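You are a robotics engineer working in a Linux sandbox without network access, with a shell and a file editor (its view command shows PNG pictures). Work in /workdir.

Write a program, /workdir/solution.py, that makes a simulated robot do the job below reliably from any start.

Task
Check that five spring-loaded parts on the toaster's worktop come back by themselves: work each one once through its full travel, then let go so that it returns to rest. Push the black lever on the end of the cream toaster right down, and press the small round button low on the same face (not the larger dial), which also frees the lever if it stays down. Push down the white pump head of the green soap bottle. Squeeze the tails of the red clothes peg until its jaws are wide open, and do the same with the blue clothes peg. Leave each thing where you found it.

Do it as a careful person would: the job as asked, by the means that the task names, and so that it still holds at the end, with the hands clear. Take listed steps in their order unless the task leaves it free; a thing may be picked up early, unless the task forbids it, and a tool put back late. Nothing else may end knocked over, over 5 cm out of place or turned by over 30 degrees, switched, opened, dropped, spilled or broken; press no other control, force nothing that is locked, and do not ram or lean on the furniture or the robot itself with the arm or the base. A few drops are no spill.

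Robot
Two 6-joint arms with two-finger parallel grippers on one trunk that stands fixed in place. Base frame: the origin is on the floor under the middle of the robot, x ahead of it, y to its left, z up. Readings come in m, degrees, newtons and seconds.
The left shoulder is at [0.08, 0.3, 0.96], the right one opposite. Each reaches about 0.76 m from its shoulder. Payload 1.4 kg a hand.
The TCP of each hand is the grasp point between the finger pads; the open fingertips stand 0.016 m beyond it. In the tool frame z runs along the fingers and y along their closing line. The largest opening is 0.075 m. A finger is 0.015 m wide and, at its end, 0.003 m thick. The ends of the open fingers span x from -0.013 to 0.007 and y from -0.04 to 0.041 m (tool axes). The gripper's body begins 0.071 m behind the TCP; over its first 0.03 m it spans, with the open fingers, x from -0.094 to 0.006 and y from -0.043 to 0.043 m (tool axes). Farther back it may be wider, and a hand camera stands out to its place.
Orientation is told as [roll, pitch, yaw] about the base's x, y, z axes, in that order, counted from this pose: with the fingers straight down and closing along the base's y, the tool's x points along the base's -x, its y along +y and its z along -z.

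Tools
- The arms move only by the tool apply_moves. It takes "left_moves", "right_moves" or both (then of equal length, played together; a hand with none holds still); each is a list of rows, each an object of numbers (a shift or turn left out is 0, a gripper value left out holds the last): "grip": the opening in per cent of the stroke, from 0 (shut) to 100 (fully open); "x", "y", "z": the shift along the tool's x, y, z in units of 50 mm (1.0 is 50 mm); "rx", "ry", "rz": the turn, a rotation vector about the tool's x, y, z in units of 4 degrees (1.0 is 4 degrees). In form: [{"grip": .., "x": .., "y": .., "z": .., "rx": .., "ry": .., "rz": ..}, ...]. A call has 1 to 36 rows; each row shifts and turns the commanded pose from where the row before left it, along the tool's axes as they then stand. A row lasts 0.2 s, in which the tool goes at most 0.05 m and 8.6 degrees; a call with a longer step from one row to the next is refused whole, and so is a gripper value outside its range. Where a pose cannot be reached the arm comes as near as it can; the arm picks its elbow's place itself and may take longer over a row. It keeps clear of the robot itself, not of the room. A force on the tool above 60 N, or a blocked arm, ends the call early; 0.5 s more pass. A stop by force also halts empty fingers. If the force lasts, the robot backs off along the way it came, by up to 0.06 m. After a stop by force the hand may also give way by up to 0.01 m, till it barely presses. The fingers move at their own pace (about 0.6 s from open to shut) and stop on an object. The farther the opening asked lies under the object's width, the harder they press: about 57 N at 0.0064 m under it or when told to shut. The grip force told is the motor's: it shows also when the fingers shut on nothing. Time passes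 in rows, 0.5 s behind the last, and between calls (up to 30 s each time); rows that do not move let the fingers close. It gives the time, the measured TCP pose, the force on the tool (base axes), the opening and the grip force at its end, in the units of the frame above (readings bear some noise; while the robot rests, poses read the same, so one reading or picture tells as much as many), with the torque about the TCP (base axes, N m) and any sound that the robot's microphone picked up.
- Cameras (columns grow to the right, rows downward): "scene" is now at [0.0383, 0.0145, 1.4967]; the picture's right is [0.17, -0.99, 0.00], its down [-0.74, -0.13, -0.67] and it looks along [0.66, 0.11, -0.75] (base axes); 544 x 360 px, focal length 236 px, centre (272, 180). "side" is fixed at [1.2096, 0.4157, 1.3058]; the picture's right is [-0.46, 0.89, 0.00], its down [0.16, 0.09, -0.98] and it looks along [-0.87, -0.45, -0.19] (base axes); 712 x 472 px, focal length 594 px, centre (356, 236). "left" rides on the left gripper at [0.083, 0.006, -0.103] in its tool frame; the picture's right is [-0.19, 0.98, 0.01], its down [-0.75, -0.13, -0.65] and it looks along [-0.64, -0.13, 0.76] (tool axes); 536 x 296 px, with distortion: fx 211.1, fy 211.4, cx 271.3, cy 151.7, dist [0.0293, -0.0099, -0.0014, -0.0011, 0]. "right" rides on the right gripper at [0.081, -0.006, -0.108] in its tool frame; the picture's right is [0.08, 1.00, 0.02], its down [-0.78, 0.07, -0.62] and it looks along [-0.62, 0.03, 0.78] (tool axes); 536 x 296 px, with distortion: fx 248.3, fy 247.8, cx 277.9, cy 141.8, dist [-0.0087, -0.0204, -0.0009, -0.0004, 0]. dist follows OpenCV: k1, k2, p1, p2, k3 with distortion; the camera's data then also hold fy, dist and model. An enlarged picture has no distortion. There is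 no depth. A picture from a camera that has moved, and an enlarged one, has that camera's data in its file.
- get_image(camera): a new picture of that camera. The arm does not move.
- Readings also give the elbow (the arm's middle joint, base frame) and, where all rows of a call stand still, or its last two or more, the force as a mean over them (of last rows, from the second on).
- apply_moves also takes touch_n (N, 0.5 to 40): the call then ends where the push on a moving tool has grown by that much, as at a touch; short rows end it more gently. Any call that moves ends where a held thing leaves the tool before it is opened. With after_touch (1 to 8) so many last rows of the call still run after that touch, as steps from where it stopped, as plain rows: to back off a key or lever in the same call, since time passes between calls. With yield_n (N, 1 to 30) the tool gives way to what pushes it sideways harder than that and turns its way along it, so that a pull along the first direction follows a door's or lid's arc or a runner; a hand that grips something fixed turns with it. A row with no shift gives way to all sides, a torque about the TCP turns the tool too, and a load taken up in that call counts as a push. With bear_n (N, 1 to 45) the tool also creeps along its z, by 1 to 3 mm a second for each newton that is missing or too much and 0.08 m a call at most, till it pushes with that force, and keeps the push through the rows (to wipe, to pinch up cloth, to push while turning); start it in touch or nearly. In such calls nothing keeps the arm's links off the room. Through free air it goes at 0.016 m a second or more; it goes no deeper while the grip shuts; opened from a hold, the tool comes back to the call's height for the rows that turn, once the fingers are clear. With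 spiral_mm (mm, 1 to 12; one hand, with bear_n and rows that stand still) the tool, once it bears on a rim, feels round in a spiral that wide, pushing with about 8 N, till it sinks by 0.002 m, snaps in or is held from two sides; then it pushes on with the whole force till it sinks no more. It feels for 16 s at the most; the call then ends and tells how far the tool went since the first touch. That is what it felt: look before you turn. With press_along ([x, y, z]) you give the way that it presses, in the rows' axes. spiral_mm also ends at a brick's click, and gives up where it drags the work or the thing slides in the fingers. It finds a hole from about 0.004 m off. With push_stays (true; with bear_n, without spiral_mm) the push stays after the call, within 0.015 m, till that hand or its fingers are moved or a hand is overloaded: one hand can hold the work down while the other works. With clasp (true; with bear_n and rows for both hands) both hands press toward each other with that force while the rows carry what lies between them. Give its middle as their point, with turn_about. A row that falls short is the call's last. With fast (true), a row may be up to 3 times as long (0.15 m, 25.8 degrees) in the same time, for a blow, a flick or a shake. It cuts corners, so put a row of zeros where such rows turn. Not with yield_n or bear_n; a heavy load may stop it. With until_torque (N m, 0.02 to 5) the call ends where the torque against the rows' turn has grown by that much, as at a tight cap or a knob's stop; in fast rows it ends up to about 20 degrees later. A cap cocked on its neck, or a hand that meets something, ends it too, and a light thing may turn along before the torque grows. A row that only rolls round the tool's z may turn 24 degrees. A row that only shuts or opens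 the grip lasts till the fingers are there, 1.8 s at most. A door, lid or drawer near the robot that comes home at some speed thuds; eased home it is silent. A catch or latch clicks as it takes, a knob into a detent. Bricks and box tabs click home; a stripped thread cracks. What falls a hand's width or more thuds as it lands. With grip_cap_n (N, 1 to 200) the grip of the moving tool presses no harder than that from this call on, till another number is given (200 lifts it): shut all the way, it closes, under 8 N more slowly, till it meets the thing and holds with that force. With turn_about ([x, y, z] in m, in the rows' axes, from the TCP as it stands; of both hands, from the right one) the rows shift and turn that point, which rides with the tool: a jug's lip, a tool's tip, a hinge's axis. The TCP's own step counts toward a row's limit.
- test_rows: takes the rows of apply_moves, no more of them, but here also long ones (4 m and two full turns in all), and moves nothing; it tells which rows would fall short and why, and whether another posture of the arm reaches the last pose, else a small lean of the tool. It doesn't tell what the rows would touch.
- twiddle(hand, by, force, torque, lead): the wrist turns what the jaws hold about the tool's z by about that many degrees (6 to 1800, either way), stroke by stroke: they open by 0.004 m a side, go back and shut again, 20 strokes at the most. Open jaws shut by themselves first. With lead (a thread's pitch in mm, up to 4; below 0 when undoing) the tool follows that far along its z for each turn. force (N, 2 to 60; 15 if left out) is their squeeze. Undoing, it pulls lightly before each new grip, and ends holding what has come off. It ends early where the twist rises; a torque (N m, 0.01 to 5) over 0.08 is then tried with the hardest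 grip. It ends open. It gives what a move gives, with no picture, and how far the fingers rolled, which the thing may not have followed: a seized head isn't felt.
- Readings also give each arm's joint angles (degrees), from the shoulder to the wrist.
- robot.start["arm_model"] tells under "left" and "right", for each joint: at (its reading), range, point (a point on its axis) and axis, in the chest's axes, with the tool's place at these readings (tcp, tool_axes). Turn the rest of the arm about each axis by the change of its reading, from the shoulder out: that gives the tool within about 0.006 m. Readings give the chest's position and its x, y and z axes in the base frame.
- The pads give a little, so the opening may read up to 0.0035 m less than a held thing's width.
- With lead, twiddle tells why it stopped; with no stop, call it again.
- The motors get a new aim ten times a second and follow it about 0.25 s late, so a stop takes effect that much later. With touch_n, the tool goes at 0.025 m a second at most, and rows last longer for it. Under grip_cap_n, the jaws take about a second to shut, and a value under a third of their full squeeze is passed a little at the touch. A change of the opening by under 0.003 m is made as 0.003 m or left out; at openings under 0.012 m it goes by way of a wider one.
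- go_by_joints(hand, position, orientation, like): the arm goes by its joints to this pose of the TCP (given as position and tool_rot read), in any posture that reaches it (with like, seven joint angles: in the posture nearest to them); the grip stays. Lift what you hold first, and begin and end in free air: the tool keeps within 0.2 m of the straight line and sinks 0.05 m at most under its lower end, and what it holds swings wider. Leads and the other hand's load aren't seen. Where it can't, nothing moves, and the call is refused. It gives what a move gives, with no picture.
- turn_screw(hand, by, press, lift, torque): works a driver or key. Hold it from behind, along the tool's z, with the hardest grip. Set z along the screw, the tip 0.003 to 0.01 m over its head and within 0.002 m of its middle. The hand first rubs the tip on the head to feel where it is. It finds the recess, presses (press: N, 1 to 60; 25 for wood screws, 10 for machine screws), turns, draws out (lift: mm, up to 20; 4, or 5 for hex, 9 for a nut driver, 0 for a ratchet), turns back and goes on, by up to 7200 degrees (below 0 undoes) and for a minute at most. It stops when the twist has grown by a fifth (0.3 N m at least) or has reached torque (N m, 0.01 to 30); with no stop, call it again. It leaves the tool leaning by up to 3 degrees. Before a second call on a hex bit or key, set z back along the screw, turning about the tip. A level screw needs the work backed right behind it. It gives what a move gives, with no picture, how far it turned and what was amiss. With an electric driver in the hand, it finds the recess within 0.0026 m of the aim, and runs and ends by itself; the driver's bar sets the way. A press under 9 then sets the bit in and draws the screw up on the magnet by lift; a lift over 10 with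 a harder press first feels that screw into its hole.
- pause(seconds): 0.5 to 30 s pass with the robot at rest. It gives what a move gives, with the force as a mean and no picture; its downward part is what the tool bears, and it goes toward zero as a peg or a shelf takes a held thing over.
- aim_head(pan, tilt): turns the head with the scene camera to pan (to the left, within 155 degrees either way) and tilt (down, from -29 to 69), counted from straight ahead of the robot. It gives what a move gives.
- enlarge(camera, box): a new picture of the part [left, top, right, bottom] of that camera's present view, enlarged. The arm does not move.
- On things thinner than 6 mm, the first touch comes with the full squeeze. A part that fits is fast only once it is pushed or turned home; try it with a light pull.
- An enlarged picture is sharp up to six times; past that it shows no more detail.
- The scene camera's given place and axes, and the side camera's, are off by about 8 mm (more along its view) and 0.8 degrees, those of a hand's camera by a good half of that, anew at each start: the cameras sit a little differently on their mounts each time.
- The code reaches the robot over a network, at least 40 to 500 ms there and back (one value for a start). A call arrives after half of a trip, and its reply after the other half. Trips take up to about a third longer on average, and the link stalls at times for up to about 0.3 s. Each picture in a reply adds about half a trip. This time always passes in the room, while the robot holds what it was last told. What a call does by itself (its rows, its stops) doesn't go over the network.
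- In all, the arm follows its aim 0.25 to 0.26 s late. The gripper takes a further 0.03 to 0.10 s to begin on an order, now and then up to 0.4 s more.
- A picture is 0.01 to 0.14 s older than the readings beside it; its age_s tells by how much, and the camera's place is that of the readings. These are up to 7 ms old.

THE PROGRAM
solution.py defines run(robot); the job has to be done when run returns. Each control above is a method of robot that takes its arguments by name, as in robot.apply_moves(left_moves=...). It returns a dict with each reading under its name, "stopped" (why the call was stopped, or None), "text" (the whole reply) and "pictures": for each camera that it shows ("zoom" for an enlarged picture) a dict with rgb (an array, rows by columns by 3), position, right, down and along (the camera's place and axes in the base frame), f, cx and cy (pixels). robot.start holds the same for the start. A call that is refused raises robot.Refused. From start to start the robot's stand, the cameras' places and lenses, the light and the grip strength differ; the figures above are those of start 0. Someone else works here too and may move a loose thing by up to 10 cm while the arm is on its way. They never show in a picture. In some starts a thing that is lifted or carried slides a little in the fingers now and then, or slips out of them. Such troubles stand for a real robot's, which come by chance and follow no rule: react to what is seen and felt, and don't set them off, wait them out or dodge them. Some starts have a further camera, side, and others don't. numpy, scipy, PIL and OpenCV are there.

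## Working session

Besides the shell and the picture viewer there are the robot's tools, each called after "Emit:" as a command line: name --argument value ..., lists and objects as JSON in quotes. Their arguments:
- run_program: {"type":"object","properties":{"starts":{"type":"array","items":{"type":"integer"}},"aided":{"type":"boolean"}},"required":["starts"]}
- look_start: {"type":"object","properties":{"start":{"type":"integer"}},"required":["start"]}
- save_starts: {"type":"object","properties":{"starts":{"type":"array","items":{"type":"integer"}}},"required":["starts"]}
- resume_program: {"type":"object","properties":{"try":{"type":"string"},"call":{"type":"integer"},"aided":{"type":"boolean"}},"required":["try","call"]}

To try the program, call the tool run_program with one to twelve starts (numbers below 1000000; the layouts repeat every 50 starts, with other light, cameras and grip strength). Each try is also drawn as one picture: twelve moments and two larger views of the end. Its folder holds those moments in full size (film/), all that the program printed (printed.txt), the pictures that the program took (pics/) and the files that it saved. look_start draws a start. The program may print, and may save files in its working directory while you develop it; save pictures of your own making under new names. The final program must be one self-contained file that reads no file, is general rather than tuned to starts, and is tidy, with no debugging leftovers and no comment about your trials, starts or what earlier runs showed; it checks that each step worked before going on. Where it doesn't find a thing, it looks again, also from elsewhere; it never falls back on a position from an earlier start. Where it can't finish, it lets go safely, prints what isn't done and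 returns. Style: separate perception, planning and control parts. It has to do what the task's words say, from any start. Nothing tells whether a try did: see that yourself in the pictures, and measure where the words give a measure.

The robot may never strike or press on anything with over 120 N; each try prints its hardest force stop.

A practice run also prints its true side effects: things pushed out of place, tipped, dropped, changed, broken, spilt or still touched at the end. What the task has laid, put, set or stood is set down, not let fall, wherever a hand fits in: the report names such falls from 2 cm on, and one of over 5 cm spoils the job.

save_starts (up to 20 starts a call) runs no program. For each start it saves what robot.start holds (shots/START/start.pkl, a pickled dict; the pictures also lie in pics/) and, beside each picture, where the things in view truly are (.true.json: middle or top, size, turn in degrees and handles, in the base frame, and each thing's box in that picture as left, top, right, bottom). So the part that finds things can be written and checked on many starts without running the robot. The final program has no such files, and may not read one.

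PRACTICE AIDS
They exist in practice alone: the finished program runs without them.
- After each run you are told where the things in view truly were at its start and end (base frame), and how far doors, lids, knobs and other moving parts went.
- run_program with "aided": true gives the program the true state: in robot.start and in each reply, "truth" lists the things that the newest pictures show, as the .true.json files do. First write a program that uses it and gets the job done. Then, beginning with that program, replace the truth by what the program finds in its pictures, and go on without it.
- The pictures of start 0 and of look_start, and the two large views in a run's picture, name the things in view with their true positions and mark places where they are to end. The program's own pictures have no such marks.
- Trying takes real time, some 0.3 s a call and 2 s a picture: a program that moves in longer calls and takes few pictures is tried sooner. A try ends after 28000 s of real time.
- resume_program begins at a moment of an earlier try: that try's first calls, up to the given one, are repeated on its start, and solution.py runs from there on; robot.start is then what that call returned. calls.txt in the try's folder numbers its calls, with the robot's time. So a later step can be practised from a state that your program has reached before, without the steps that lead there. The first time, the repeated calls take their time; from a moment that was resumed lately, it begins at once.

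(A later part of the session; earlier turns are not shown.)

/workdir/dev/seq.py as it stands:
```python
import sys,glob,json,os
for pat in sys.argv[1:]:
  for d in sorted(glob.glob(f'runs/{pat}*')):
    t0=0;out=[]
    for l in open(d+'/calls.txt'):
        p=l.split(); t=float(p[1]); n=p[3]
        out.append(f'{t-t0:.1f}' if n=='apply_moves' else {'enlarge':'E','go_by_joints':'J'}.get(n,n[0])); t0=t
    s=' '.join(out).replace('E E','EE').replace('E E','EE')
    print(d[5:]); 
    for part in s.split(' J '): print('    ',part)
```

```bash
cd /workdir && cat src/a_shapes.py
```

```text
"""Works the toaster lever, its button, the soap pump and two clothes pegs once each.

The head camera finds each thing. The hand camera then fits the thing's shape, which also
tells how far the arm truly lies from its readings. The joints are soft, so a part is pressed
by aiming the joints past their place by just the angles that give the wanted force.

Parts: geometry, shapes, perception, planning, control, the job. Units: m, rad, N.
"""
import copy
import itertools
from dataclasses import dataclass

import cv2
import numpy as np
from scipy.linalg import block_diag
from scipy.spatial.distance import cdist
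from scipy.spatial.transform import Rotation

# ------------------------------------------------------------------------------ geometry

DEG = np.pi / 180
X_AXIS, Y_AXIS, UP = np.eye(3)
FINGERS_DOWN = np.diag([-1.0, 1.0, -1.0])


class Setback(Exception):
    """A step did not work out; it may be tried again after a new look."""


class DeadEnd(Setback):
    """A step went as far as it can; another try would go no farther."""


def unit(vectors):
    return vectors / np.linalg.norm(vectors, axis=-1, keepdims=True)


def rotation(axis, angles):
    """Rotation matrices about one axis, for one angle or an array of them."""
    cross = np.cross(np.eye(3), axis)
    angles = np.asarray(angles, float)[..., None, None]
    return np.eye(3) + np.sin(angles) * cross + (1 - np.cos(angles)) * (cross @ cross)


def rotation_vector(matrices):
    vectors = Rotation.from_matrix(matrices.reshape(-1, 3, 3)).as_rotvec()
    return vectors.reshape(matrices.shape[:-1])


def turned(matrices, vectors):
    return np.einsum("...ij,...j->...i", matrices, vectors)


def hand_axes(heading, lean, roll=0.0, tip_over=0.0):
    """Tool axes: fingers leaning from straight down toward a heading, tipped sideways, rolled."""
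    return (rotation(UP, heading) @ rotation(X_AXIS, tip_over) @ rotation(-Y_AXIS, lean)
            @ FINGERS_DOWN @ rotation(UP, roll))


def grid(*values):
    """All combinations of the values, one in a row; for three pairs, the corners of a box."""
    return np.array(list(itertools.product(*values)), float)


def rounded_box(xs, ys, zs, radius):
    corners = grid(*[(low + radius, high - radius) for low, high in (xs, ys, zs)])
    ball = np.array([unit(d) for d in grid(*[(-1, 0, 1)] * 3) if d.any()])
    return (corners[:, None] + radius * ball).reshape(-1, 3)


def lathed(profile, degrees=range(0, 360, 12)):
    """Points of a round solid about z, from (radius, height) pairs."""
    angles = np.array(degrees) * DEG
    return np.array([(r * np.cos(a), r * np.sin(a), z) for r, z in profile for a in angles])


def box_distance(points, corners):
    outside = np.maximum(corners.min(0) - points, points - corners.max(0))
    return np.linalg.norm(np.maximum(outside, 0), axis=-1) + np.minimum(outside.max(-1), 0)


# -------------------------------------------------------------------------------- shapes

PLACE, HEIGHT, YAW, SCALE, TRAVEL = slice(0, 3), 2, 3, 4, 5


class Thing:
    """A thing on the worktop. Its state is x, y, z, yaw, scale and its sprung part's travel."""

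    RESTS = (0.0,)
    SPREAD = (0.02, 0.02, 0.02, 6 * DEG, 0, 0)
    MOST_STROKES = 4
    CRISP_SHARE = 0.6

    def __init__(self, name, *colours):
        self.name, self.colours = name, colours
        self.state = None

    def to_base(self, points, state=None):
        state = self.state if state is None else state
        return state[PLACE] + state[SCALE] * np.asarray(points) @ rotation(UP, state[YAW]).T

    def to_local(self, points):
        return (points - self.state[PLACE]) @ rotation(UP, self.state[YAW]) / self.state[SCALE]

    def with_travel(self, travel):
        return np.append(self.state[:TRAVEL], travel)

    def forward(self):
        return rotation(UP, self.state[YAW])[:, 0]

    def variants(self, guess):
        """The states from which a fit has to begin so as not to miss the true one."""
        return [guess]

    def corners(self, state=None):
        """Points all round its coloured pieces, in the base frame."""
        state = self.state if state is None else state
        return self.to_base(np.vstack(sum(self.layers(state[TRAVEL]), [])), state)

    def marks(self, travel):
        """A few points from each of its coloured pieces, in the base frame."""
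        pieces = sum(self.layers(travel), [])
        return self.to_base(np.vstack([piece[::len(piece) // 8] for piece in pieces]))

    def distance(self, points):
        local = self.to_local(points)
        return np.min([box_distance(local, block) for block in self.blocks()], axis=0)

    def blocks(self):
        return self.layers(self.state[TRAVEL])[0]

    def layers(self, travel):
        """For each of its colours, the convex pieces that show it."""
        raise NotImplementedError


class Toaster(Thing):
    """Origin on the worktop under the middle of the end face; x points into the toaster."""

    STROKE = 0.076
    RESTS = (0.0, STROKE)
    BODY = grid((0, 0.27), (-0.085, 0.085), (0, 0.175))
    TOP = grid((0.012, 0.258), (-0.065, 0.065), (0.175, 0.19))
    SLOT = np.vstack([grid((-0.0012, -0.0006), (-0.0035, 0.0035), [0.0724]),
                      grid((-0.0012, 0.0037), (-0.0035, 0.0035), [0.16])])
    PART = rounded_box((-0.0247, -0.0036), (-0.0165, 0.0165), (0.1527, 0.163), 0.003)
    BUTTON = lathed([(0.0054, -0.004), (0.0064, -0.003), (0.0064, 0)])[:, ::-1] + (0, 0.03, 0.038)
    DIAL = lathed([(0.0111, -0.01), (0.0117, -0.001)])[:, ::-1] + (0, -0.03, 0.038)
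    LEVER_TOP = np.array([-0.016, 0, 0.163])
    BUTTON_FACE = np.array([-0.004, 0.03, 0.038])
    BLOB_MIDDLES = (BUTTON.mean(0), DIAL.mean(0))
    BLOB_AREA = (0.5e-4, 10e-4)
    YAWS = np.arange(-100, 61, 8) * DEG

    def layers(self, travel):
        return [[self.SLOT, self.PART - travel * UP, self.BUTTON, self.DIAL]]

    def blocks(self):
        return super().blocks() + [self.BODY, self.TOP]


class Bottle(Thing):
    """Origin under the middle of the bottle; x points along the spout."""

    STROKE = 0.016
    MOST_STROKES = 2    # each one gives a dose of soap
    RADIUS, TOP = 0.032, 0.135
    BODY = lathed([(0.03, 0), (0.0315, 0.004), (RADIUS, 0.105), (0.0303, 0.1105), (0.013, 0.1245)])
    LABEL = lathed([(RADIUS + 0.001, 0.027), (RADIUS + 0.001, 0.086)], range(-84, 85, 12))
    PART = rounded_box((-0.014, 0.05), (-0.012, 0.012), (0.1585, 0.1705), 0.004)
    HEAD_TOP, SPOUT_TOP = np.array([(-0.003, 0, 0.1705), (0.037, 0, 0.1705)])
    BLOB_MIDDLES = (np.array([0, 0, 0.07]),)
    BLOB_AREA = (15e-4, 120e-4)
    YAWS = (0.0,)
    CRISP_SHARE = 0.42

    def layers(self, travel):
        return [[self.BODY], [self.LABEL], [self.PART - travel * UP]]

    def distance(self, points):
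        local = self.to_local(points)
        section = np.stack([np.hypot(local[..., 0], local[..., 1]), local[..., 2]], axis=-1)
        body = box_distance(section, grid((-self.RADIUS, self.RADIUS), (0, self.TOP)))
        return np.minimum(body, box_distance(local, self.PART))


class Peg(Thing):
    """Origin under the pivot; x points to the tails."""

    STROKE = 16 * DEG
    TAIL, TAIL_WIDTH, THICKNESS = 0.038, 0.0175, 0.0095
    SQUEEZED_WIDTH = (0.004, 0.009)
    HALF = np.array([(x, y, z) for z in (0, THICKNESS) for x, y in [
        (-0.0335, 0), (-0.0335, 0.0038), (0, 0.0065), (0.038, 0.0087), (0.038, 0.0063), (-0.001, 0)]])
    BLOB_MIDDLES = (np.array([0.003, 0, 0.005]),)
    BLOB_AREA = (2e-4, 20e-4)
    YAWS = np.arange(0, 360, 10) * DEG
    SPREAD = (0.02, 0.02, 0, 4 * DEG, 0.03, 0)

    def __init__(self, name, colour):
        super().__init__(name, colour)
        self.overlap = 0.0105   # how much of the tails the fingers are to cover
        self.as_found = None    # its state before it was first touched

    def layers(self, travel):
        half = self.HALF @ rotation(UP, travel / 2)
        return [[half, half * (1, -1, 1)]]

    def way_back(self, state, spot=np.zeros(3)):
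        """The shift of a spot, and the turn, that would lay it as it was found."""
        turn = (self.as_found[YAW] - state[YAW] + np.pi) % (2 * np.pi) - np.pi
        return self.to_base(spot, self.as_found) - self.to_base(spot, state), turn

    def variants(self, guess):
        return [np.append(guess[PLACE], (guess[YAW] + flip, size, guess[TRAVEL]))
                for flip in (0, np.pi) for size in (0.95, 1.05)]


# The gripper in its tool frame; y of a finger counts from its pad.
FINGER_END = np.vstack([grid((-0.006, 0.0055), (0.0002, 0.0028), [0.0148]),
                        grid((-0.028, 0.0058), (0.0004, 0.0072), [-0.0112])])
FINGER_ROOT = np.vstack([FINGER_END[4:], grid((-0.094, 0.006), (0, 0.028), [-0.058, -0.07])])
GRIPPER_BODY = grid((-0.094, 0.006), (-0.045, 0.045), (-0.087, -0.066))
PAD_EDGE = np.vstack([np.linspace(a, b, 20) for a, b in itertools.pairwise(
    [(0.007, 0, -0.01), (0.007, 0, 0.016), (-0.006, 0, 0.016), (-0.022, 0, -0.003)])])
FINGER_BACK = np.array([(x, np.interp(z, (-0.058, -0.0112, 0.0148), (0.028, 0.0072, 0.0028)), z)
                        for z in np.linspace(-0.05, 0.0148, 28)
                        for x in np.linspace(0.85 * z - 0.0185, 0.0055, 12)])
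PAD_MIDDLE = np.array([-0.002, 0, 0.009])
FULL_GAP = 0.075

# Balls (x, y, z, radius) that cover a finger, its end first, and the rest of the gripper.
FINGER_BALLS = np.array([(0.003, 0.001, 0.012, 0.004), (-0.006, 0.001, 0.011, 0.004),
                         (0, 0.004, -0.02, 0.007), (-0.025, 0.004, -0.017, 0.006),
                         (-0.003, 0.011, -0.042, 0.01), (-0.045, 0.008, -0.038, 0.009),
                         (-0.002, 0.02, -0.063, 0.009), (-0.045, 0.02, -0.06, 0.009),
                         (-0.07, 0.015, -0.055, 0.009), (-0.087, 0.018, -0.063, 0.009)])
BODY_BALLS = np.vstack([grid((-0.004, -0.044, -0.084), (-0.033, 0, 0.033), [-0.077], [0.012]),
                        grid([-0.044], [0], (-0.11, -0.14, -0.175), [0.034]),
                        [(-0.08, 0, -0.1, 0.02)]])


def both_fingers(points, gap):
    outer = points + (0, gap / 2, 0)
    return [outer, outer * (1, -1, 1)]
```

```bash
cd /workdir && cat src/c_plan.py
```

```text
# ------------------------------------------------------------------------------ planning

ELBOW, SWIVEL = 2, 4


class ArmModel:
    """One arm's kinematics and bulk. All methods take one posture or an array of postures."""

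    STRAIGHTEST_ELBOW = 31 * DEG
    STIFFNESS = np.array([80.0, 80, 80, 10, 10, 10])
    MOST_SHIFT, MOST_TWIST, MOST_FORCE = 0.208, 38 * DEG, 48

    def __init__(self, start, side):
        data = start["arm_model"][side]
        chest, chest_axes = np.array(start["chest position"]), np.array(start["chest axes"])
        self.used = [i for i, axis in enumerate(data["axis"]) if any(axis)]
        self.reference = np.array(data["at"])[self.used] * DEG
        self.points = chest + np.array(data["point"])[self.used] @ chest_axes
        self.hinges = unit(np.array(data["axis"])[self.used] @ chest_axes)
        self.tcp, self.axes = read_pose(start, side)
        self.low, self.high = (np.array(data["range"])[self.used] + (2, -2)).T * DEG
        self.low[ELBOW] = self.STRAIGHTEST_ELBOW
        self.wide_view = View(start["pictures"][side])
        self.mount = ((self.wide_view.origin - self.tcp) @ self.axes,
                      self.axes.T @ self.wide_view.axes)

    def chain(self, joints):
        """The TCP, the tool's axes, and a point and the direction of each joint's axis."""
        turn, shift, points, hinges = np.eye(3), np.zeros(joints.shape[:-1] + (3,)), [], []
        for i, (point, hinge) in enumerate(zip(self.points, self.hinges)):
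            points.append(turn @ point + shift)
            turn = turn @ rotation(hinge, joints[..., i] - self.reference[i])
            hinges.append(turn @ hinge)
            shift = points[-1] - turn @ point
        return turn @ self.tcp + shift, turn @ self.axes, np.stack(points, -2), np.stack(hinges, -2)

    def pose(self, joints, tool_point=np.zeros(3)):
        tcp, axes, _, _ = self.chain(joints)
        return tcp + turned(axes, tool_point), axes

    def camera(self, joints):
        origin, axes = self.pose(joints, self.mount[0])
        return origin, axes @ self.mount[1]

    def lead(self, joints, tool_point, force):
        """The angles by which the joints' aim has to lead for the tool point to push with a force."""
        tcp, axes, points, hinges = self.chain(joints)
        point = tcp + turned(axes, tool_point)
        return np.cross(hinges, point[..., None, :] - points) @ force / self.STIFFNESS

    def give(self, joints, tool_point, direction):
        """How far the big joints yield to a newton; the less, the more an error of aim pushes."""
        return self.lead(joints, tool_point, direction)[..., :3] ** 2 @ self.STIFFNESS[:3]

    def strength(self, joints, tool_point, direction):
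        """The most force along a direction that the soft joints bear in a posture."""
        forces = np.arange(self.MOST_FORCE) + 1
        aims = joints + np.multiply.outer(forces, self.lead(joints, tool_point, direction))
        (place, axes), (aimed_places, aimed_axes) = self.pose(joints), self.pose(aims)
        shifts = np.linalg.norm(aimed_places - place, axis=-1)
        twists = np.linalg.norm(rotation_vector(aimed_axes @ np.swapaxes(axes, -1, -2)), axis=-1)
        in_range = ((aims >= self.low) & (aims <= self.high)).all(-1)
        return (in_range & (shifts < self.MOST_SHIFT) & (twists < self.MOST_TWIST)).sum(0)

    def solve(self, place, axes, tool_point, seed, margin=0.0):
        """Joints that bring the tool point to a place, and whether the axes are met as well.

        At the end of the reach the axes give way before the place does.
        """
        joints = np.broadcast_to(seed, axes.shape[:-2] + (6,))
        low, high = self.low + margin, self.high - margin
        for weight in np.geomspace(0.3, 0.02, 24):
            tcp, now, points, hinges = self.chain(joints)
            point = tcp + turned(now, tool_point)
            miss, twist = place - point, rotation_vector(axes @ np.swapaxes(now, -1, -2))
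            slopes = np.concatenate([np.cross(hinges, point[..., None, :] - points),
                                     weight * hinges], -1)
            error = np.concatenate([miss, weight * twist], -1)[..., None]
            for _ in range(2):
                normal = slopes @ np.swapaxes(slopes, -1, -2) + (0.05 * weight) ** 2 * np.eye(6)
                step = np.linalg.solve(normal, slopes @ error)[..., 0]
                stuck = ((joints <= low) & (step < 0)) | ((joints >= high) & (step > 0))
                slopes = slopes * ~stuck[..., None]
            step /= np.maximum(1, np.abs(step).max(-1, keepdims=True) / 0.4)
            joints = np.clip(joints + step, low, high)
        met = (np.linalg.norm(miss, axis=-1) < 0.001) & (np.linalg.norm(twist, axis=-1) < DEG)
        return joints, met

    def balls(self, joints, gap):
        """Centres and radii of balls that cover hand and forearm; the first four: fingertips."""
        fingers = np.stack(both_fingers(FINGER_BALLS[:, :3], gap), 1).reshape(-1, 3)
        housing = self.mount[0] - 0.013 * self.mount[1][:, 2]
        stalk = np.linspace(housing, (-0.015, 0, housing[2]), 6)
        tcp, axes, points, hinges = self.chain(joints)
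        hand = np.vstack([fingers, BODY_BALLS[:, :3], stalk]) @ np.swapaxes(axes, -1, -2)
        elbow, wrist, motor = points[..., 2, :], points[..., 3, :], points[..., 4, :]
        motor = motor + 0.6 * hinges[..., 4, :] * (
            (motor - wrist) * hinges[..., 4, :]).sum(-1, keepdims=True)
        links = [motor] + [wrist + share * (elbow - wrist) for share in (0, 0.25, 0.5)]
        radii = np.concatenate([np.repeat(FINGER_BALLS[:, 3], 2), BODY_BALLS[:, 3],
                                [0.019] + [0.008] * 5, [0.04] * 4])
        return np.concatenate([tcp[..., None, :] + hand, np.stack(links, -2)], -2), radii

    def share_in_view(self, joints, points, gap):
        """How much of the points the hand camera would show beside the fingers."""
        view, (origin, axes) = self.wide_view, self.camera(joints)
        clear = 1.0 - gripper_mask(view, self.mount, gap).astype(np.float32)
        clear = cv2.blur(np.pad(clear[12:-12, 12:-12], 12), (15, 15))
        return sample(clear, view.project(points, (origin[..., None, :], axes))).mean(-1)


def read_pose(readings, side):
    turn = Rotation.from_euler("xyz", readings[side + "_tool_rot"], degrees=True).as_matrix()
    return np.array(readings[side + "_position"]), turn @ FINGERS_DOWN


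class Worktop:
    """What is known of the worktop and of the things on it."""

    USUAL_HEIGHT = 0.9
    COOKWARE = grid((-0.08, 0.5), (0.04, 0.5), (0, 0.095))    # room left to pans, from the bottle

    def __init__(self):
        self.height = self.USUAL_HEIGHT
        self.toaster = Toaster("toaster", "black")
        self.bottle = Bottle("soap bottle", "green", "mixed", "white")
        self.pegs = [Peg("red peg", "red"), Peg("blue peg", "blue")]
        self.things = [self.toaster, self.bottle, *self.pegs]
        self.busy_arm = None    # the balls of an arm that waits over a part for help

    def clearance(self, model, joints, gap, target=None):
        """The room round the arm. Near a target, the fingertips may touch it and the worktop."""
        centres, radii = model.balls(joints, gap)
        room = centres[..., 2] - self.height
        if target is not None:
            room = np.minimum(room, target.distance(centres))
            room[..., :4] = np.inf
            room[..., 4:8] += 0.012
        for thing in self.things:
            if thing is not target and thing.state is not None:
                room = np.minimum(room, thing.distance(centres))
        if self.busy_arm is not None:
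            between = cdist(centres.reshape(-1, 3), self.busy_arm[0]) - self.busy_arm[1]
            room = np.minimum(room, between.min(1).reshape(room.shape))
        if self.bottle.state is not None:
            room = np.minimum(room, box_distance(centres - self.bottle.state[PLACE], self.COOKWARE))
        return (room - radii).min(-1)


@dataclass
class Contact:
    """Where a thing is to be touched, with the ways in which the hand might be held for it."""
    thing: Thing
    spot: np.ndarray        # in the thing's frame
    direction: np.ndarray   # of the last move, in the thing's frame
    stroke: float
    gap: float
    axes: np.ndarray
    tool_points: np.ndarray
    costs: np.ndarray


class Approach:
    """One way of making a contact. It keeps its own copy of the thing, as its arm sees it."""

    def __init__(self, contact, index):
        self.contact, self.thing = contact, copy.copy(contact.thing)
        self.axes, self.tool_point = contact.axes[index], contact.tool_points[index]

    def direction(self):
        return rotation(UP, self.thing.state[YAW]) @ self.contact.direction

    def place(self, short_by=0.0):
        return self.thing.to_base(self.contact.spot) - short_by * self.direction()


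def leaning_contact(thing, spot):
    """Ways to lay the shut fingers on a part. Level and swung aside, the wrist bears the most."""
    heading, lean, roll = grid(range(-100, 101, 4), range(54, 91, 4), (-90, 90)).T * DEG
    axes = hand_axes(heading, lean, roll)
    in_thing = rotation(UP, -thing.state[YAW]) @ axes
    backs = (np.vstack(both_fingers(FINGER_BACK, 0)) - PAD_MIDDLE) @ np.swapaxes(in_thing, -1, -2)
    over_part = box_distance(backs[..., :2] + spot[:2], thing.PART[:, :2]) < -0.002
    heights = np.where(over_part, backs[..., 2], np.inf)
    lowest = heights.min(1, keepdims=True)
    off_spot = np.where(heights < lowest + 0.001, np.linalg.norm(backs[..., :2], axis=-1), 0)
    return Contact(thing, spot, -UP, thing.STROKE, 0.0, axes, PAD_MIDDLE + lowest * in_thing[:, 2],
                   (off_spot.max(1) / 0.015) ** 4)


def poking_contact(toaster):
    """Ways to press the button with the end of the shut fingers."""
    heading, lean, roll = grid(range(-60, 41, 10), range(30, 86, 5), range(-90, 91, 15)).T * DEG
    axes = hand_axes(heading, lean, roll)
    push = toaster.forward() @ axes
    leading = np.exp(push @ PAD_EDGE.T / 0.001)
    tool_points = leading @ PAD_EDGE / leading.sum(1, keepdims=True)
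    costs = 4 * (1 - push[:, 2]) ** 2 + 4 * np.minimum(push[:, 0], 0) ** 2 + push[:, 1] ** 4
    return Contact(toaster, toaster.BUTTON_FACE, X_AXIS, 0.0, 0.0, axes, tool_points, costs)


def pinching_contact(peg):
    """Ways to stand the fingers beside a peg so that they cover only the ends of its tails."""
    flip, askew, lean, tip_over = grid((0, 180), range(-25, 26, 5), range(-28, 45, 4),
                                       range(-20, 21, 4)).T * DEG
    axes = hand_axes(peg.state[YAW] + flip + askew, lean, tip_over=tip_over)
    in_peg = rotation(UP, -peg.state[YAW]) @ axes
    edges = np.array(both_fingers(PAD_EDGE, peg.TAIL_WIDTH))[:, None] @ np.swapaxes(in_peg, -1, -2)
    lowest = edges[..., 2].min((0, 2))
    along = np.where(edges[..., 2] < lowest[:, None] + 0.8 * peg.THICKNESS, edges[..., 0], np.inf)
    inmost = np.take_along_axis(edges, along.argmin(-1)[..., None, None], 2)[:, :, 0]
    middle = inmost.mean(0) + np.ptp(inmost, axis=0) * X_AXIS / 4
    tool_points = turned(np.swapaxes(in_peg, -1, -2), np.column_stack([middle[:, :2], lowest]))
    costs = (askew / DEG / 10) ** 2 + np.abs(tip_over / DEG / 8) ** 3 + ((lean / DEG - 5) / 28) ** 2
    spot = (peg.TAIL - peg.overlap / peg.state[SCALE]) * X_AXIS
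    return Contact(peg, spot, -UP, 0.0, peg.TAIL_WIDTH + 0.019, axes, tool_points, costs)


def shortfall(value, wanted):
    return np.maximum(1 - value / wanted, 0) ** 2


def best_approach(worktop, model, seed, contact, tried_axes):
    """The cost, the approach and its lookout posture that suit an arm best."""
    thing, every = contact.thing, Approach(contact, slice(None))
    costs, joints = contact.costs.copy(), np.tile(seed, (len(contact.costs), 1))
    for axes in tried_axes:
        costs += 2 * shortfall(np.linalg.norm(rotation_vector(contact.axes @ axes.T), axis=1), 1)
    for depth in (contact.stroke, -0.02):
        left = np.flatnonzero(np.isfinite(costs))
        if not len(left):
            return np.inf, None, None
        joints[left], met = model.solve(every.place(-depth), contact.axes[left],
                                        contact.tool_points[left], joints[left], margin=6 * DEG)
        room = worktop.clearance(model, joints[left], contact.gap, thing)
        marks = thing.marks(thing.state[TRAVEL] + max(depth, 0))
        costs[left] += np.where(met & (room > 0.005), 8 * shortfall(room, 0.025), np.inf)
        costs[left] += 3 * shortfall(model.share_in_view(joints[left], marks, contact.gap), 1)
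        if contact.stroke:
            strength = model.strength(joints[left], contact.tool_points[left], every.direction())
            costs[left] += 0.4 * (model.MOST_FORCE - strength)
            costs[left] += 6 * shortfall(np.sin(joints[left, SWIVEL]), 0.5)
        else:
            give = model.give(joints[left], contact.tool_points[left], every.direction())
            costs[left] += 4 * shortfall(joints[left, ELBOW], 65 * DEG) + 8 * shortfall(give, 0.002)
    plans = []
    for i in np.argsort(costs)[:5]:
        approach = Approach(contact, i)
        cost, posture = best_lookout(worktop, model, joints[i], approach)
        plans.append((costs[i] + cost, approach, posture))
    return min(plans, key=lambda plan: plan[0])


def best_lookout(worktop, model, near, approach):
    """The cost and posture of a place well clear of all from which the thing is seen."""
    contact, across = approach.contact, np.linspace(-0.05, 0.05, 5)
    standoffs = grid(across, across, (0.02, 0.04, 0.07)) - 0.03 * approach.direction()
    joints, met = model.solve(approach.place() + standoffs,
                              np.tile(approach.axes, (len(standoffs), 1, 1)), approach.tool_point,
                              near, margin=6 * DEG)
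    marks = contact.thing.marks(contact.thing.state[TRAVEL])
    costs = (12 * shortfall(worktop.clearance(model, joints, contact.gap), 0.055)
             + 12 * shortfall(worktop.clearance(model, (joints + near) / 2, contact.gap), 0.025)
             + 8 * shortfall(model.share_in_view(joints, marks, contact.gap), 1)
             + 5 * np.linalg.norm(standoffs, axis=1) + 0.5 * ~met)
    best = costs.argmin()
    return costs[best], joints[best]


def best_release(worktop, model, joints, approach, shift, turn):
    """The tool's place and axes that shift and turn a held peg as far as may be; it may roll."""
    parts, shares, rolls = grid((0, 0.5, 1), np.linspace(0, 1, 9), np.arange(-24, 25, 3) * DEG).T
    place = model.pose(joints, approach.tool_point)[0] + np.outer(parts, shift)
    axes = rotation(UP, shares * turn) @ rotation(approach.thing.forward(), rolls) @ approach.axes
    postures, met = model.solve(place, axes, approach.tool_point, joints, margin=3 * DEG)
    room = np.min([worktop.clearance(model, each, approach.contact.gap, approach.contact.thing)
                   for each in (postures, (joints + postures) / 2)], axis=0)
    costs = (((1 - shares) * turn / DEG / 8) ** 2 + (rolls / DEG / 12) ** 2
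             + ((1 - parts) * np.linalg.norm(shift) / 0.012) ** 2 + 8 * shortfall(room, 0.025))
    costs[~met | (room < 0.003) | (np.abs(postures - joints).max(1) > 60 * DEG)] = np.inf
    if not np.isfinite(costs.min()):
        return place[0], approach.axes
    return place[costs.argmin()], axes[costs.argmin()]


def route(worktop, model, start, goal, gap):
    """Postures along a smooth curve from start to goal, bowed away from what is in between."""
    share = np.linspace(0, 1, 30)[:, None]
    bows = np.zeros((1, 6))
    for count, size in ((150, 20), (80, 8)):
        jitter = np.random.default_rng(0).normal(0, size * DEG, (count, 6))
        bows = np.vstack([bows, bows + jitter])
        paths = start + share * (goal - start) + 4 * share * (1 - share) * bows[:, None]
        paths = np.clip(paths, np.min([model.low + 5 * DEG, start, goal], 0),
                        np.max([model.high - 5 * DEG, start, goal], 0))
        room = worktop.clearance(model, paths, gap)
        best = (100 * (np.maximum(1 - room / 0.06, 0) ** 3).mean(1) + (bows ** 2).sum(1)).argmin()
        bows = bows[[best]]
    if room[best].min() < min(0.015, room[best, 0] - 0.004, room[best, -1] - 0.004):
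        raise Setback("no clear way for the arm")
    return paths[best]


def way_from_rest(model, posture):
    """Postures from a rest beside the head's view to a posture, coming straight down on it."""
    outward, (place, axes) = np.sign(model.tcp[1]), model.pose(posture)
    rest, _ = model.solve(model.points[1] + (0.27, 0.04 * outward, 0.12),
                          hand_axes(8 * DEG * outward, 35 * DEG), np.zeros(3), posture)
    above, _ = model.solve(place + 0.09 * UP, axes, np.zeros(3), posture)
    return np.array([rest, above, posture])
```

```bash
cd /workdir && ls dev shots; cat dev/build.sh; cat dev/ed.py; wc -l dev/*.py | tail -80
```

```text
dev:
aims.py
btn.py
btn2.py
btn3.py
build.sh
but.py
cases.py
collect.py
common.py
conv.py
drop.py
drv.py
e1.py
e2.py
e3.py
e4.py
ed.py
evs.sh
explib.py
fingers.py
fingers2.py
first.py
fittest.py
forces.py
handtest.py
harness.py
headtest.py
kin.py
lagfit.py
mounttest.py
moved.py
ov.py
peg.sh
pegfit.py
plantest.py
play.py
probe_truth.py
pumplog.py
refine2.py
reft.py
reft2.py
replay.py
res.py
seq.py
slip.py
slip2.py
sum.sh
surveytest.py
travtest.py
x1.py
x2.py
x3.py
x4.py
x5.py
x6.py
xlib.py

shots:
0
1
10
100
1000
1001
101
11
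110
113
12
13
14
15
16
17
18
19
2
3
4
5
50
51
6
60
63
7
8
9
#!/bin/sh
# build.sh final | build.sh [step words to keep]
cd /workdir; cat src/*.py > solution.py
[ "$1" = final ] || { echo "ONLY='$*'.split()" >> solution.py; cat dev/harness.py >> solution.py; }
python3 -c "import solution"
def sub(f,a,b):
    f='/workdir/src/'+{'a':'a_shapes','b':'b_percept','c':'c_plan','d':'d_control','e':'e_job'}[f]+'.py' if len(f)==1 else f
    s=open(f).read(); assert s.count(a)==1,(f,s.count(a),a); open(f,'w').write(s.replace(a,b))
def between(f,a,b,new):
    f='/workdir/src/'+{'a':'a_shapes','b':'b_percept','c':'c_plan','d':'d_control','e':'e_job'}[f]+'.py' if len(f)==1 else f
    s=open(f).read(); i=s.index(a); j=s.index(b,i+1) if b else len(s); open(f,'w').write(s[:i]+new+s[j:])
   19 dev/aims.py
   16 dev/btn.py
   14 dev/btn2.py
   17 dev/btn3.py
   13 dev/but.py
   25 dev/cases.py
   33 dev/collect.py
   63 dev/common.py
   18 dev/conv.py
   12 dev/drop.py
    9 dev/drv.py
   35 dev/e1.py
   43 dev/e2.py
   26 dev/e3.py
   21 dev/e4.py
    6 dev/ed.py
   48 dev/explib.py
   20 dev/fingers.py
   13 dev/fingers2.py
   20 dev/first.py
    6 dev/fittest.py
   13 dev/forces.py
   15 dev/handtest.py
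  113 dev/harness.py
   16 dev/headtest.py
   63 dev/kin.py
   19 dev/lagfit.py
   10 dev/mounttest.py
    7 dev/moved.py
   11 dev/ov.py
   21 dev/pegfit.py
   25 dev/plantest.py
   25 dev/play.py
   10 dev/probe_truth.py
   12 dev/pumplog.py
   48 dev/refine2.py
   12 dev/reft.py
   23 dev/reft2.py
   28 dev/replay.py
   24 dev/res.py
   10 dev/seq.py
   16 dev/slip.py
   18 dev/slip2.py
   11 dev/surveytest.py
   24 dev/travtest.py
   18 dev/x1.py
   17 dev/x2.py
   10 dev/x3.py
   30 dev/x4.py
   10 dev/x5.py
   18 dev/x6.py
    8 dev/xlib.py
 1162 total
```

Emit:
save_starts --starts '[20,21,22,23,24,25,26,27,28,29,30,31,32,33,34,35,36]'

```text
shots/20: start.pkl, pics/000_scene.true.json, pics/000_right.true.json, pics/000_left.true.json, pics/000_side.true.json
shots/21: start.pkl, pics/000_scene.true.json, pics/000_right.true.json, pics/000_left.true.json, pics/000_side.true.json
shots/22: start.pkl, pics/000_scene.true.json, pics/000_right.true.json, pics/000_left.true.json, pics/000_side.true.json
shots/23: start.pkl, pics/000_scene.true.json, pics/000_right.true.json, pics/000_left.true.json, pics/000_side.true.json
shots/24: start.pkl, pics/000_scene.true.json, pics/000_right.true.json, pics/000_left.true.json, pics/000_side.true.json
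shots/25: start.pkl, pics/000_scene.true.json, pics/000_right.true.json, pics/000_left.true.json, pics/000_side.true.json
shots/26: start.pkl, pics/000_scene.true.json, pics/000_right.true.json, pics/000_left.true.json, pics/000_side.true.json
shots/27: start.pkl, pics/000_scene.true.json, pics/000_right.true.json, pics/000_left.true.json, pics/000_side.true.json
shots/28: start.pkl, pics/000_scene.true.json, pics/000_right.true.json, pics/000_left.true.json, pics/000_side.true.json
shots/29: start.pkl, pics/000_scene.true.json, pics/000_right.true.json, pics/000_left.true.json, pics/000_side.true.json
shots/30: start.pkl, pics/000_scene.true.json, pics/000_right.true.json, pics/000_left.true.json, pics/000_side.true.json
shots/31: start.pkl, pics/000_scene.true.json, pics/000_right.true.json, pics/000_left.true.json, pics/000_side.true.json
shots/32: start.pkl, pics/000_scene.true.json, pics/000_right.true.json, pics/000_left.true.json, pics/000_side.true.json
shots/33: start.pkl, pics/000_scene.true.json, pics/000_right.true.json, pics/000_left.true.json, pics/000_side.true.json
shots/34: start.pkl, pics/000_scene.true.json, pics/000_right.true.json, pics/000_left.true.json, pics/000_side.true.json
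shots/35: start.pkl, pics/000_scene.true.json, pics/000_right.true.json, pics/000_left.true.json, pics/000_side.true.json
shots/36: start.pkl, pics/000_scene.true.json, pics/000_right.true.json, pics/000_left.true.json, pics/000_side.true.json
```

```bash
cd /workdir && cat dev/plantest.py dev/common.py dev/harness.py dev/btn2.py dev/sum.sh dev/evs.sh; nproc
```

```text
exec(open('/workdir/dev/common.py').read())
import time
class R0: pass
def hlr(R):
    z=R[:,2]; h=np.arctan2(z[1],z[0]); l=np.arccos(-z[2]); r=rotation_vector(hand_axes(h,l).T@R)[2]; return np.round(np.array([h,l,r])/DEG).astype(int)
PG=grid((0, 180), range(-25, 26, 5), range(-28, 45, 4),range(-20, 21, 4)).astype(int)
def setup(i):
    r=R0(); r.start=pickle.load(open(f'shots/{i}/start.pkl','rb')); J=Job(r); L=shot_truth(i); S=true_states(L)
    for t in J.worktop.things: t.state=S.get(t.name)
    J.worktop.height=S['toaster'][2]; return J,L
if __name__=='__main__':
  for i in map(int,sys.argv[2:]):
    J,L=setup(i); W=J.worktop; T=W.toaster; B=W.bottle
    C={'l':leaning_contact(T,T.SPOTS[0],T.PART,T.STROKE),'h':leaning_contact(T,T.TOP_SPOT,T.TOP,0.001),'b':poking_contact(T),'p':leaning_contact(B,B.SPOTS[0],B.PART,B.STROKE)}|{k:pinching_contact(p) for k,p in zip('ru',W.pegs) if p.state is not None}
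    for k,c in C.items():
        if k not in sys.argv[1]: continue
        T.state[5]=0.076*(k in 'bh'); t0=time.time()
        P=[(*best_approach(W,a.model,a.rest,c,[]),a) for a in J.arms if not(k=='b' and W.busy_arm and a is held)]; cost,ap,q,a=min(P,key=lambda p:p[0])
        if not np.isfinite(cost): print(i,k,'NONE'); continue
        qe,_=a.model.solve(ap.place(-c.stroke),ap.axes,ap.tool_point,q)
        path=route(W,a.model,a.rest,q,c.gap)
        sh=a.model.share_in_view(q[None],c.thing.marks(c.thing.state[5]),c.gap)[0]
        d=hlr(ap.axes) if k in 'lbph' else PG[np.abs(c.axes-ap.axes).sum((1,2)).argmin()]
        print(i,k,a.side[0],f'{cost:.1f}',d,np.round(qe/DEG).astype(int),'room',[int(1e3*x) for x in(W.clearance(a.model,qe,c.gap,c.thing),W.clearance(a.model,q,c.gap),W.clearance(a.model,path,c.gap).min())],'S',a.model.strength(qe,ap.tool_point,ap.direction()),f'view {sh:.1f}')
        W.busy_arm=a.model.balls(qe,0) if k=='h' else None; held=a
import sys,glob,pickle,json
sys.path.insert(0,'/workdir/tmp')
from mont import mont
exec(compile(''.join(open(f).read() for f in sorted(glob.glob('/workdir/src/*.py'))),'solution.py','exec'))
np.set_printoptions(precision=3,suppress=True,linewidth=200)
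def getlog(n): return pickle.load(open(rundir(n)+'/log.pkl','rb'))
def overlay(view,shapes,hidden=None,img=None):
    im=np.ascontiguousarray((view.rgb if img is None else img).astype(np.uint8))
    if not isinstance(shapes[0],list): shapes=[shapes]
    z=np.zeros(im.shape[:2],np.uint8)
    b,n,_,_=match_outline([z.astype(np.float32)]*len(shapes),shapes,z if hidden is None else hidden,3)
    for u,v in np.round(b@np.vstack(sum(shapes,[]))).astype(int): im[v,u]=(0,255,255)
    if hidden is not None: cv2.drawContours(im,cv2.findContours(hidden,cv2.RETR_LIST,cv2.CHAIN_APPROX_NONE)[0],-1,(255,0,255),1)
    return im
def raxes(r,s): return Rotation.from_euler('xyz',r[s+'_tool_rot'],degrees=True).as_matrix()@FINGERS_DOWN
def shot_truth(i):
    T={}
    for f in glob.glob(f'/workdir/shots/{i}/pics/*.true.json'):
        for t in json.load(open(f))['things']: T[(t['name'],tuple(t['centre']))]=t
    return list(T.values())
def true_states(L):
    N={t['name']:t for t in L}; S={}
    if 'toaster' in N:
        t=N['toaster']; y=(t['yaw']+90)*DEG
        S['toaster']=np.r_[np.array(t['centre'][:2])-0.135*np.array([np.cos(y),np.sin(y)]),t['foot_top_z'][0],y,1,N['toaster lever']['now'] if 'toaster lever' in N else 0]
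    if 'washing-up liquid pump' in N:
        t=N['washing-up liquid pump']; S['soap bottle']=np.r_[t['centre'][:2],t['foot_top_z'][0],(t['yaw']-90)*DEG,1,0]
    for nm,j in(('red peg','seventh clothes peg jaw'),('blue peg','ninth clothes peg jaw')):
        if j in N:
            c=[t for t in L if t['name']=='clothes peg' and np.linalg.norm(np.array(t['centre'])-N[j]['pivot'])<0.015]
            if c: S[nm]=np.r_[N[j]['pivot'],(c[0]['yaw']-90)*DEG,c[0]['size'][1]/0.072,N[j]['now']*DEG]
    return S
def sdiff(a,b):
    d=a-b; d[3]=(d[3]+np.pi)%(2*np.pi)-np.pi
    return (d*[1e3,1e3,1e3,1/DEG,100,1e3]).round(1)
SHOTS=sorted(int(p.split('/')[-1]) for p in glob.glob('/workdir/shots/*'))
_fit=fit_outline
CALLS=[]
def fit_outline(tone,draw,guess,spread,reach,slack,hidden=None):
    r=_fit(tone,draw,guess,spread,reach,slack,hidden); CALLS[:]=[(tone,draw,guess,spread,hidden,r)]; return r
def refine(cases,p0,sig,setshape,iters=4,minmet=0.5):
    p=np.array(p0,float); p0=p.copy(); sig=np.array(sig,float)*np.ones(len(p))
    for it in range(iters):
        H=np.eye(len(p)); g=-(p-p0)/sig; rms=[]; mets=[]
        for c in cases:
            setshape(p); c(); tone,draw,guess,spread,hidden,(x,met)=CALLS[0]; mets.append(met)
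            if met<minmet: continue
            hidden=np.zeros(tone[0].shape,np.uint8) if hidden is None else hidden
            b,n,m,cl=match_outline(tone,draw(x),hidden,5); d0=draw; draw=lambda x:sum(d0(x),[]); pts=b@np.vstack(draw(x))
            w=cl/(1+m**2)*min(1,100/len(m)); rms.append(np.median(abs(m[cl])))
            spread=np.asarray(spread); free=np.diag(spread)[spread>0]; ch=(x-guess)[spread>0]/spread[spread>0]
            A=np.array([((b@np.vstack(draw(x+.01*f))-pts)*n).sum(1)/.01 for f in free])
            B=[]
            for f in np.diag(sig):
                setshape(p+.01*f); B.append(((b@np.vstack(draw(x))-pts)*n).sum(1)/.01)
            B=np.array(B); Ai=np.linalg.inv(A*w@A.T+np.eye(len(A))); C=B*w@A.T
            H+=B*w@B.T-C@Ai@C.T; g+=B*w@m-C@Ai@(A*w@m-ch)
        p=p+np.linalg.solve(H,g)*sig
        print(it,len(rms),'/',len(cases),'med miss',round(np.mean(rms),2),'met',round(np.mean(mets),2),p.round(1))
    print('sd',(np.sqrt(np.diag(np.linalg.inv(H)))*sig).round(1)); setshape(p); return p

def rundir(n):
    n,_,s=str(n).partition('s'); return glob.glob(f'/workdir/runs/{int(n):03d}_start{s or "*"}')[0]

# ==== development harness
import pickle, traceback, time as _time
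np.set_printoptions(precision=4,suppress=True,linewidth=200)
EV=[]
def ev(*a): EV.append(f'{len(REC.log)-1:3d} '+' '.join(str(x) for x in a))
class Rec:
    def __init__(s,robot):
        s.r=robot; s.start=robot.start; s.Refused=robot.Refused; s.log=[('start',{},robot.start)]; s.truth={}; s.last=robot.start; s.note(robot.start)
    def note(s,r):
        for t in r.get('truth',[]):
            k=t['name']
            if k=='clothes peg':
                J=[j for j in r['truth'] if 'peg jaw' in j['name']] or [j for j in s.truth.values() if 'peg jaw' in j['name']]
                J=[j for j in J if np.linalg.norm(np.array(j['pivot'])-t['centre'])<.02]
                k=J[0]['name']+'b' if J else 'x'
            s.truth[k]=t
    def __getattr__(s,n):
        def f(**k):
            r=getattr(s.r,n)(**k); s.log.append((n,k,r)); s.note(r)
            if 'left_position' in r: s.last=r
            if r.get('heard') or r['stopped']: ev('HEARD/STOP',r.get('heard'),r['stopped'])
            return r
        return f
def true_states(L):
    N={t['name']:t for t in L}; S={}
    if 'toaster' in N:
        t=N['toaster']; y=(t['yaw']+90)*DEG
        S['toaster']=np.r_[np.array(t['centre'][:2])-0.135*np.array([np.cos(y),np.sin(y)]),t['foot_top_z'][0],y,1,N['toaster lever']['now'] if 'toaster lever' in N else 0]
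    if 'washing-up liquid pump' in N:
        t=N['washing-up liquid pump']; S['soap bottle']=np.r_[t['centre'][:2],t['foot_top_z'][0],(t['yaw']-90)*DEG,1,0]
    for nm,j in(('red peg','seventh clothes peg jaw'),('blue peg','ninth clothes peg jaw')):
        if j in N:
            c=[t for t in L if t['name']=='clothes peg' and np.linalg.norm(np.array(t['centre'])-N[j]['pivot'])<0.015]
            if c: S[nm]=np.r_[N[j]['pivot'],(c[0]['yaw']-90)*DEG,c[0]['size'][1]/0.072,N[j]['now']*DEG]
    return S
def vs(thing):
    t=true_states(list(REC.truth.values())).get(thing.name)
    if t is None or thing.state is None: return thing.state
    d=thing.state-t; d[3]=(d[3]+np.pi)%(2*np.pi)-np.pi
    return 'err',(d*[1e3,1e3,1e3,1/DEG,100,1e3]).round(1).tolist()
def nows():
    return [REC.truth.get(k,{}).get('now') for k in('toaster lever','toaster cancel button','washing-up liquid pump head','seventh clothes peg jaw','ninth clothes peg jaw')]
def moved(name):
    a=[x for x in (true_states(r.get('truth',[])).get(name) for c,k,r in REC.log) if x is not None]
    return a and ((a[-1]-a[0])[:4]*[1e3,1e3,1e3,1/DEG]).round().astype(int).tolist()
FITS={}; DRIVES=[]
_fit=fit_outline
def fit_outline(tone,draw,guess,spread,reach,slack,hidden=None):
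    r=_fit(tone,draw,guess,spread,reach,slack,hidden)
    FITS.setdefault(CUR[0],[]).append((r[1],draw(r[0]),None if hidden is None else np.packbits(hidden),guess,r[0])); return r
def wrap(cls,name,after):
    f=getattr(cls,name)
    def g(s,*a,**k):
        r=None
        try:
            r=f(s,*a,**k); return r
        finally: after(s,r,*a,**k)
    setattr(cls,name,g)
CUR=[0]
wrap(View,'__init__',lambda s,r,p:setattr(s,'idx',len(REC.log)-1))
wrap(View,'tone',lambda s,r,c:CUR.__setitem__(0,s.idx))
def mets(): return [round(float(f[0]),2) for f in FITS.get(len(REC.log)-1,[])][-6:]
def rel(arm): return arm.approach and ((arm.tip()-arm.approach.place())@rotation(UP,arm.approach.thing.state[YAW])*1e3).round(1).tolist()
wrap(Eyes,'_confirm',lambda s,r,t,g:ev('head',t.name,mets(),vs(t)))
wrap(Eyes,'is_at_rest',lambda s,r,t:ev('rest',t.name,r,mets()))
wrap(Eyes,'check_mount',lambda s,r,a:ev('mount',a.side,mets(),a.model.mount[0]))
_lk=Eyes.look; LOOKS=[]
def look(s,a,rough=False,travel=None):
    t=a.approach.thing
    i=len(REC.log); LOOKS.append((i,a.side,t.name,a.motors.copy(),a.offsets.copy(),a.gap,a.model.mount,t.state.copy(),true_states(list(REC.truth.values())).get(t.name),dict(rough=rough,travel=travel),a.approach.tool_point,a.approach.contact.spot))
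    try: return _lk(s,a,rough,travel)
    finally: ev('look',t.name,[round(float(f[0]),2) for f in FITS.get(i,[])],vs(t),'off',(a.offsets/DEG).round(1).tolist(),'rel',rel(a),'trav',round(t.state[5],4))
Eyes.look=look
wrap(Arm,'go',lambda s,r,p,*x,**k:ev('go',s.side,'miss',((s.tip()-p)*1e3).round(1).tolist(),'rel',rel(s)))
wrap(Arm,'bear',lambda s,r,p,f=0,*x,**k:ev('bear',round(float(f),1),'rel',rel(s),'F',REC.last[s.side+'_ft_force'],nows(),moved(s.approach.thing.name)))
wrap(Arm,'grip',lambda s,r,*x,**k:ev('grip',s.side,s.gap,REC.last[s.side+'_finger_force'],'rel',rel(s),nows(),s.approach and moved(s.approach.thing.name)))
_play=play
def play(moves):
    try: _play(moves)
    finally:
        for s,rows in moves.items():
            if len(rows)==12 and s.approach and getattr(s,'strk',0): ev('bear stroke',s.side,round(float(s.force),1),'rel',rel(s),'F',REC.last[s.side+'_ft_force'],nows(),moved(s.approach.thing.name))
            s.strk=0
for _n in('up_stroke','down_stroke'): wrap(Arm,_n,lambda s,r,*a:setattr(s,'strk',1))
for _n in('lean_home','press_button','squeeze'): wrap(Job,_n,lambda s,r,t,_n=_n,**k:ev('DID',_n,getattr(t,'name',''),[(a.side[0],round(float(a.force),1),a.gap,rel(a)) for a in s.arms if a.approach],nows()))
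wrap(Arm,'slide',lambda s,r,p,R:ev('grip slide rel',rel(s),'tipover',round(np.arcsin(R[2,1])/DEG),'askew',round(np.arcsin(R[:,1]@s.approach.thing.forward())/DEG),nows(),moved(s.approach.thing.name)))
_ba=best_approach
def best_approach(w,m,seed,c,*a,**k):
    r=_ba(w,m,seed,c,*a,**k)
    if r[1] is not None:
        R=r[1].axes; z=R[:,2]; h=np.arctan2(z[1],z[0]); l=np.arccos(np.clip(-z[2],-1,1)); ro=rotation_vector(hand_axes(h,l).T@R)[2]
        ev('plan',c.thing.name,round(r[0],1),np.round(np.array([h,l,ro])/DEG).astype(int).tolist(),'tipover',round(np.arcsin(R[2,1])/DEG),'askew',round(np.arcsin(R[:,1]@c.thing.forward())/DEG))
    return r
_at=Job.attempt
Job.attempt=lambda s,name,*a: _at(s,name,*a) if not ONLY or any(k in name for k in ONLY) else True
_ji=Job.__init__
def _init(s,robot):
    global JOB
    JOB=s; _ji(s,robot)
Job.__init__=_init
_run=run; _print=print
def print(*a): ev('PRINT',*a)
def run(robot):
    global REC
    REC=Rec(robot)
    try: _run(REC)
    except Exception: ev(traceback.format_exc())
    finally:
        S0={}; S1=true_states(list(REC.truth.values()))
        for c,k,r in REC.log[::-1]: S0.update(true_states(r.get('truth',[])))
        ev('END t',REC.last['time_s'],'cpu',round(_time.process_time()),'moved',[(k[:4],int(1e3*np.linalg.norm((S1[k]-S0[k])[:3])),int(round((S1[k]-S0[k])[3]/DEG))) for k in S0])
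        pickle.dump(REC.log,open('log.pkl','wb')); pickle.dump((FITS,DRIVES,LOOKS),open('fits.pkl','wb')); open('events.txt','w').write('\n'.join(EV)+'\n')
import glob,re,sys,ast
for n in sys.argv[1:]:
  for f in sorted(glob.glob(f'runs/{n}*/events.txt')):
    L=open(f).read().split('\n')
    for e in [i for i,l in enumerate(L) if 'DID press_button' in l]:
        s=max(i for i in range(e) if ' plan ' in L[i]); home=click=None; D=[]; last=None
        for l in L[s:e]:
            m=re.match(r'\s*(\d+) bear ([\d.]+) rel (\[.*?\]) F (\[.*?\]) (\[.*?\]) (\[.*?\])',l)
            if 'click' in l and click is None: click=-1
            if m:
                if click==-1: click=float(m[2])
                if home is None and (ast.literal_eval(m[5])[1] or 0)>=0.00195: home=float(m[2])
                D.append(ast.literal_eval(m[3])[0]); last=m
        if last: print(f[5:-11].replace('_start','s'),'click',click,'home',home,'end',last[2],'off',ast.literal_eval(last[3])[1:],'mv',ast.literal_eval(last[6])[:2],'d',' '.join('%.1f'%(b-a) for a,b in zip(D,D[1:]))[-44:])
#!/bin/sh
for d in /workdir/runs/$1_*; do echo "== $(basename $d)"; grep -E "DID|PRINT|STOP None|rest .* False|END|Error|line [0-9]" $d/events.txt | sed -e "s/, / /g; s/-0\.0\b/0/g; s/ 0\.0\b/ 0/g; s/\[0\.0\b/[0/g; s/soap bottle/bottle/; s/DID //; s/'//g" | cut -c1-130; done
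#!/bin/sh
# evs.sh RUN_start FROM TO [exclude-regex]
awk -v a=$2 -v b=$3 '$1+0>=a && $1+0<=b' /workdir/runs/$1/events.txt | grep -v -E " (${4:-mount}) " | sed -e "s/('err', //; s/, / /g; s/-0\.0\b/0/g; s/ 0\.0\b/ 0/g; s/soap bottle/bottle/" | cut -c1-135
2
```

```bash
cd /workdir && python3 dev/seq.py 065_start34; ls runs/065_start34/pics | grep png | head -40 | tr '\n' ' '; ls runs/065_start34/film
```

```text
065_start34
     3.2
     1.2 E 3.5
     1.2 E a g EEEEE 2.9 5.7 E 3.0 E 1.8 E 1.5 1.2 1.4 1.4 1.1 1.4 1.4 1.2 1.6 1.2 E 1.7 1.6 1.2 1.4 1.6 1.1 E 1.7 1.8 1.4 E 1.6
     4.3 1.8 5.6
     EEEEEEEEEEEEE 2.2 4.9 E 4.0 E 1.7 E 1.3 E 1.5 1.3 1.1 1.2 1.2 1.2 1.1 1.2 1.2 1.2 1.2 1.1 3.0 1.4 2.2 4.8
     EEEEE 2.7 5.9 E 3.6 E 1.9 E 1.3 2.9 E 2.3 E 1.3 E 3.4 1.3 2.0 5.4
     EEEEEEEE 3.2 4.3 E 3.4 E 1.6 E 1.4 E 1.5 E 1.4 1.2 1.2 1.2 1.1 2.0 1.6 1.3 1.9 1.4 1.4 2.1 4.0
     EEEEEEEEEE 3.4 3.5 E 2.9 E 1.4 E 1.5 1.0 1.0 1.1 1.2 1.2 1.2 1.5 1.4 1.5 1.4 1.9 1.6 3.2
     EEEEE
000_left.png 000_right.png 000_scene.png 000_side.png 005_zoom.png 010_zoom.png 012_scene.png 013_zoom.png 014_zoom.png 015_zoom.png 016_zoom.png 017_zoom.png 022_zoom.png 024_zoom.png 026_zoom.png 040_zoom.png 048_zoom.png 053_zoom.png 063_zoom.png 064_zoom.png 065_zoom.png 066_zoom.png 067_zoom.png 068_zoom.png 069_zoom.png 071_zoom.png 072_zoom.png 073_zoom.png 074_zoom.png 075_zoom.png 076_zoom.png 080_zoom.png 083_zoom.png 085_zoom.png 087_zoom.png 109_zoom.png 110_zoom.png 112_zoom.png 113_zoom.png 114_zoom.png 00_0s.png
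01_12s.png
02_30s.png
03_47s.png
04_64s.png
05_81s.png
06_102s.png
07_122s.png
08_150s.png
09_180s.png
10_213s.png
11_241s.png
```

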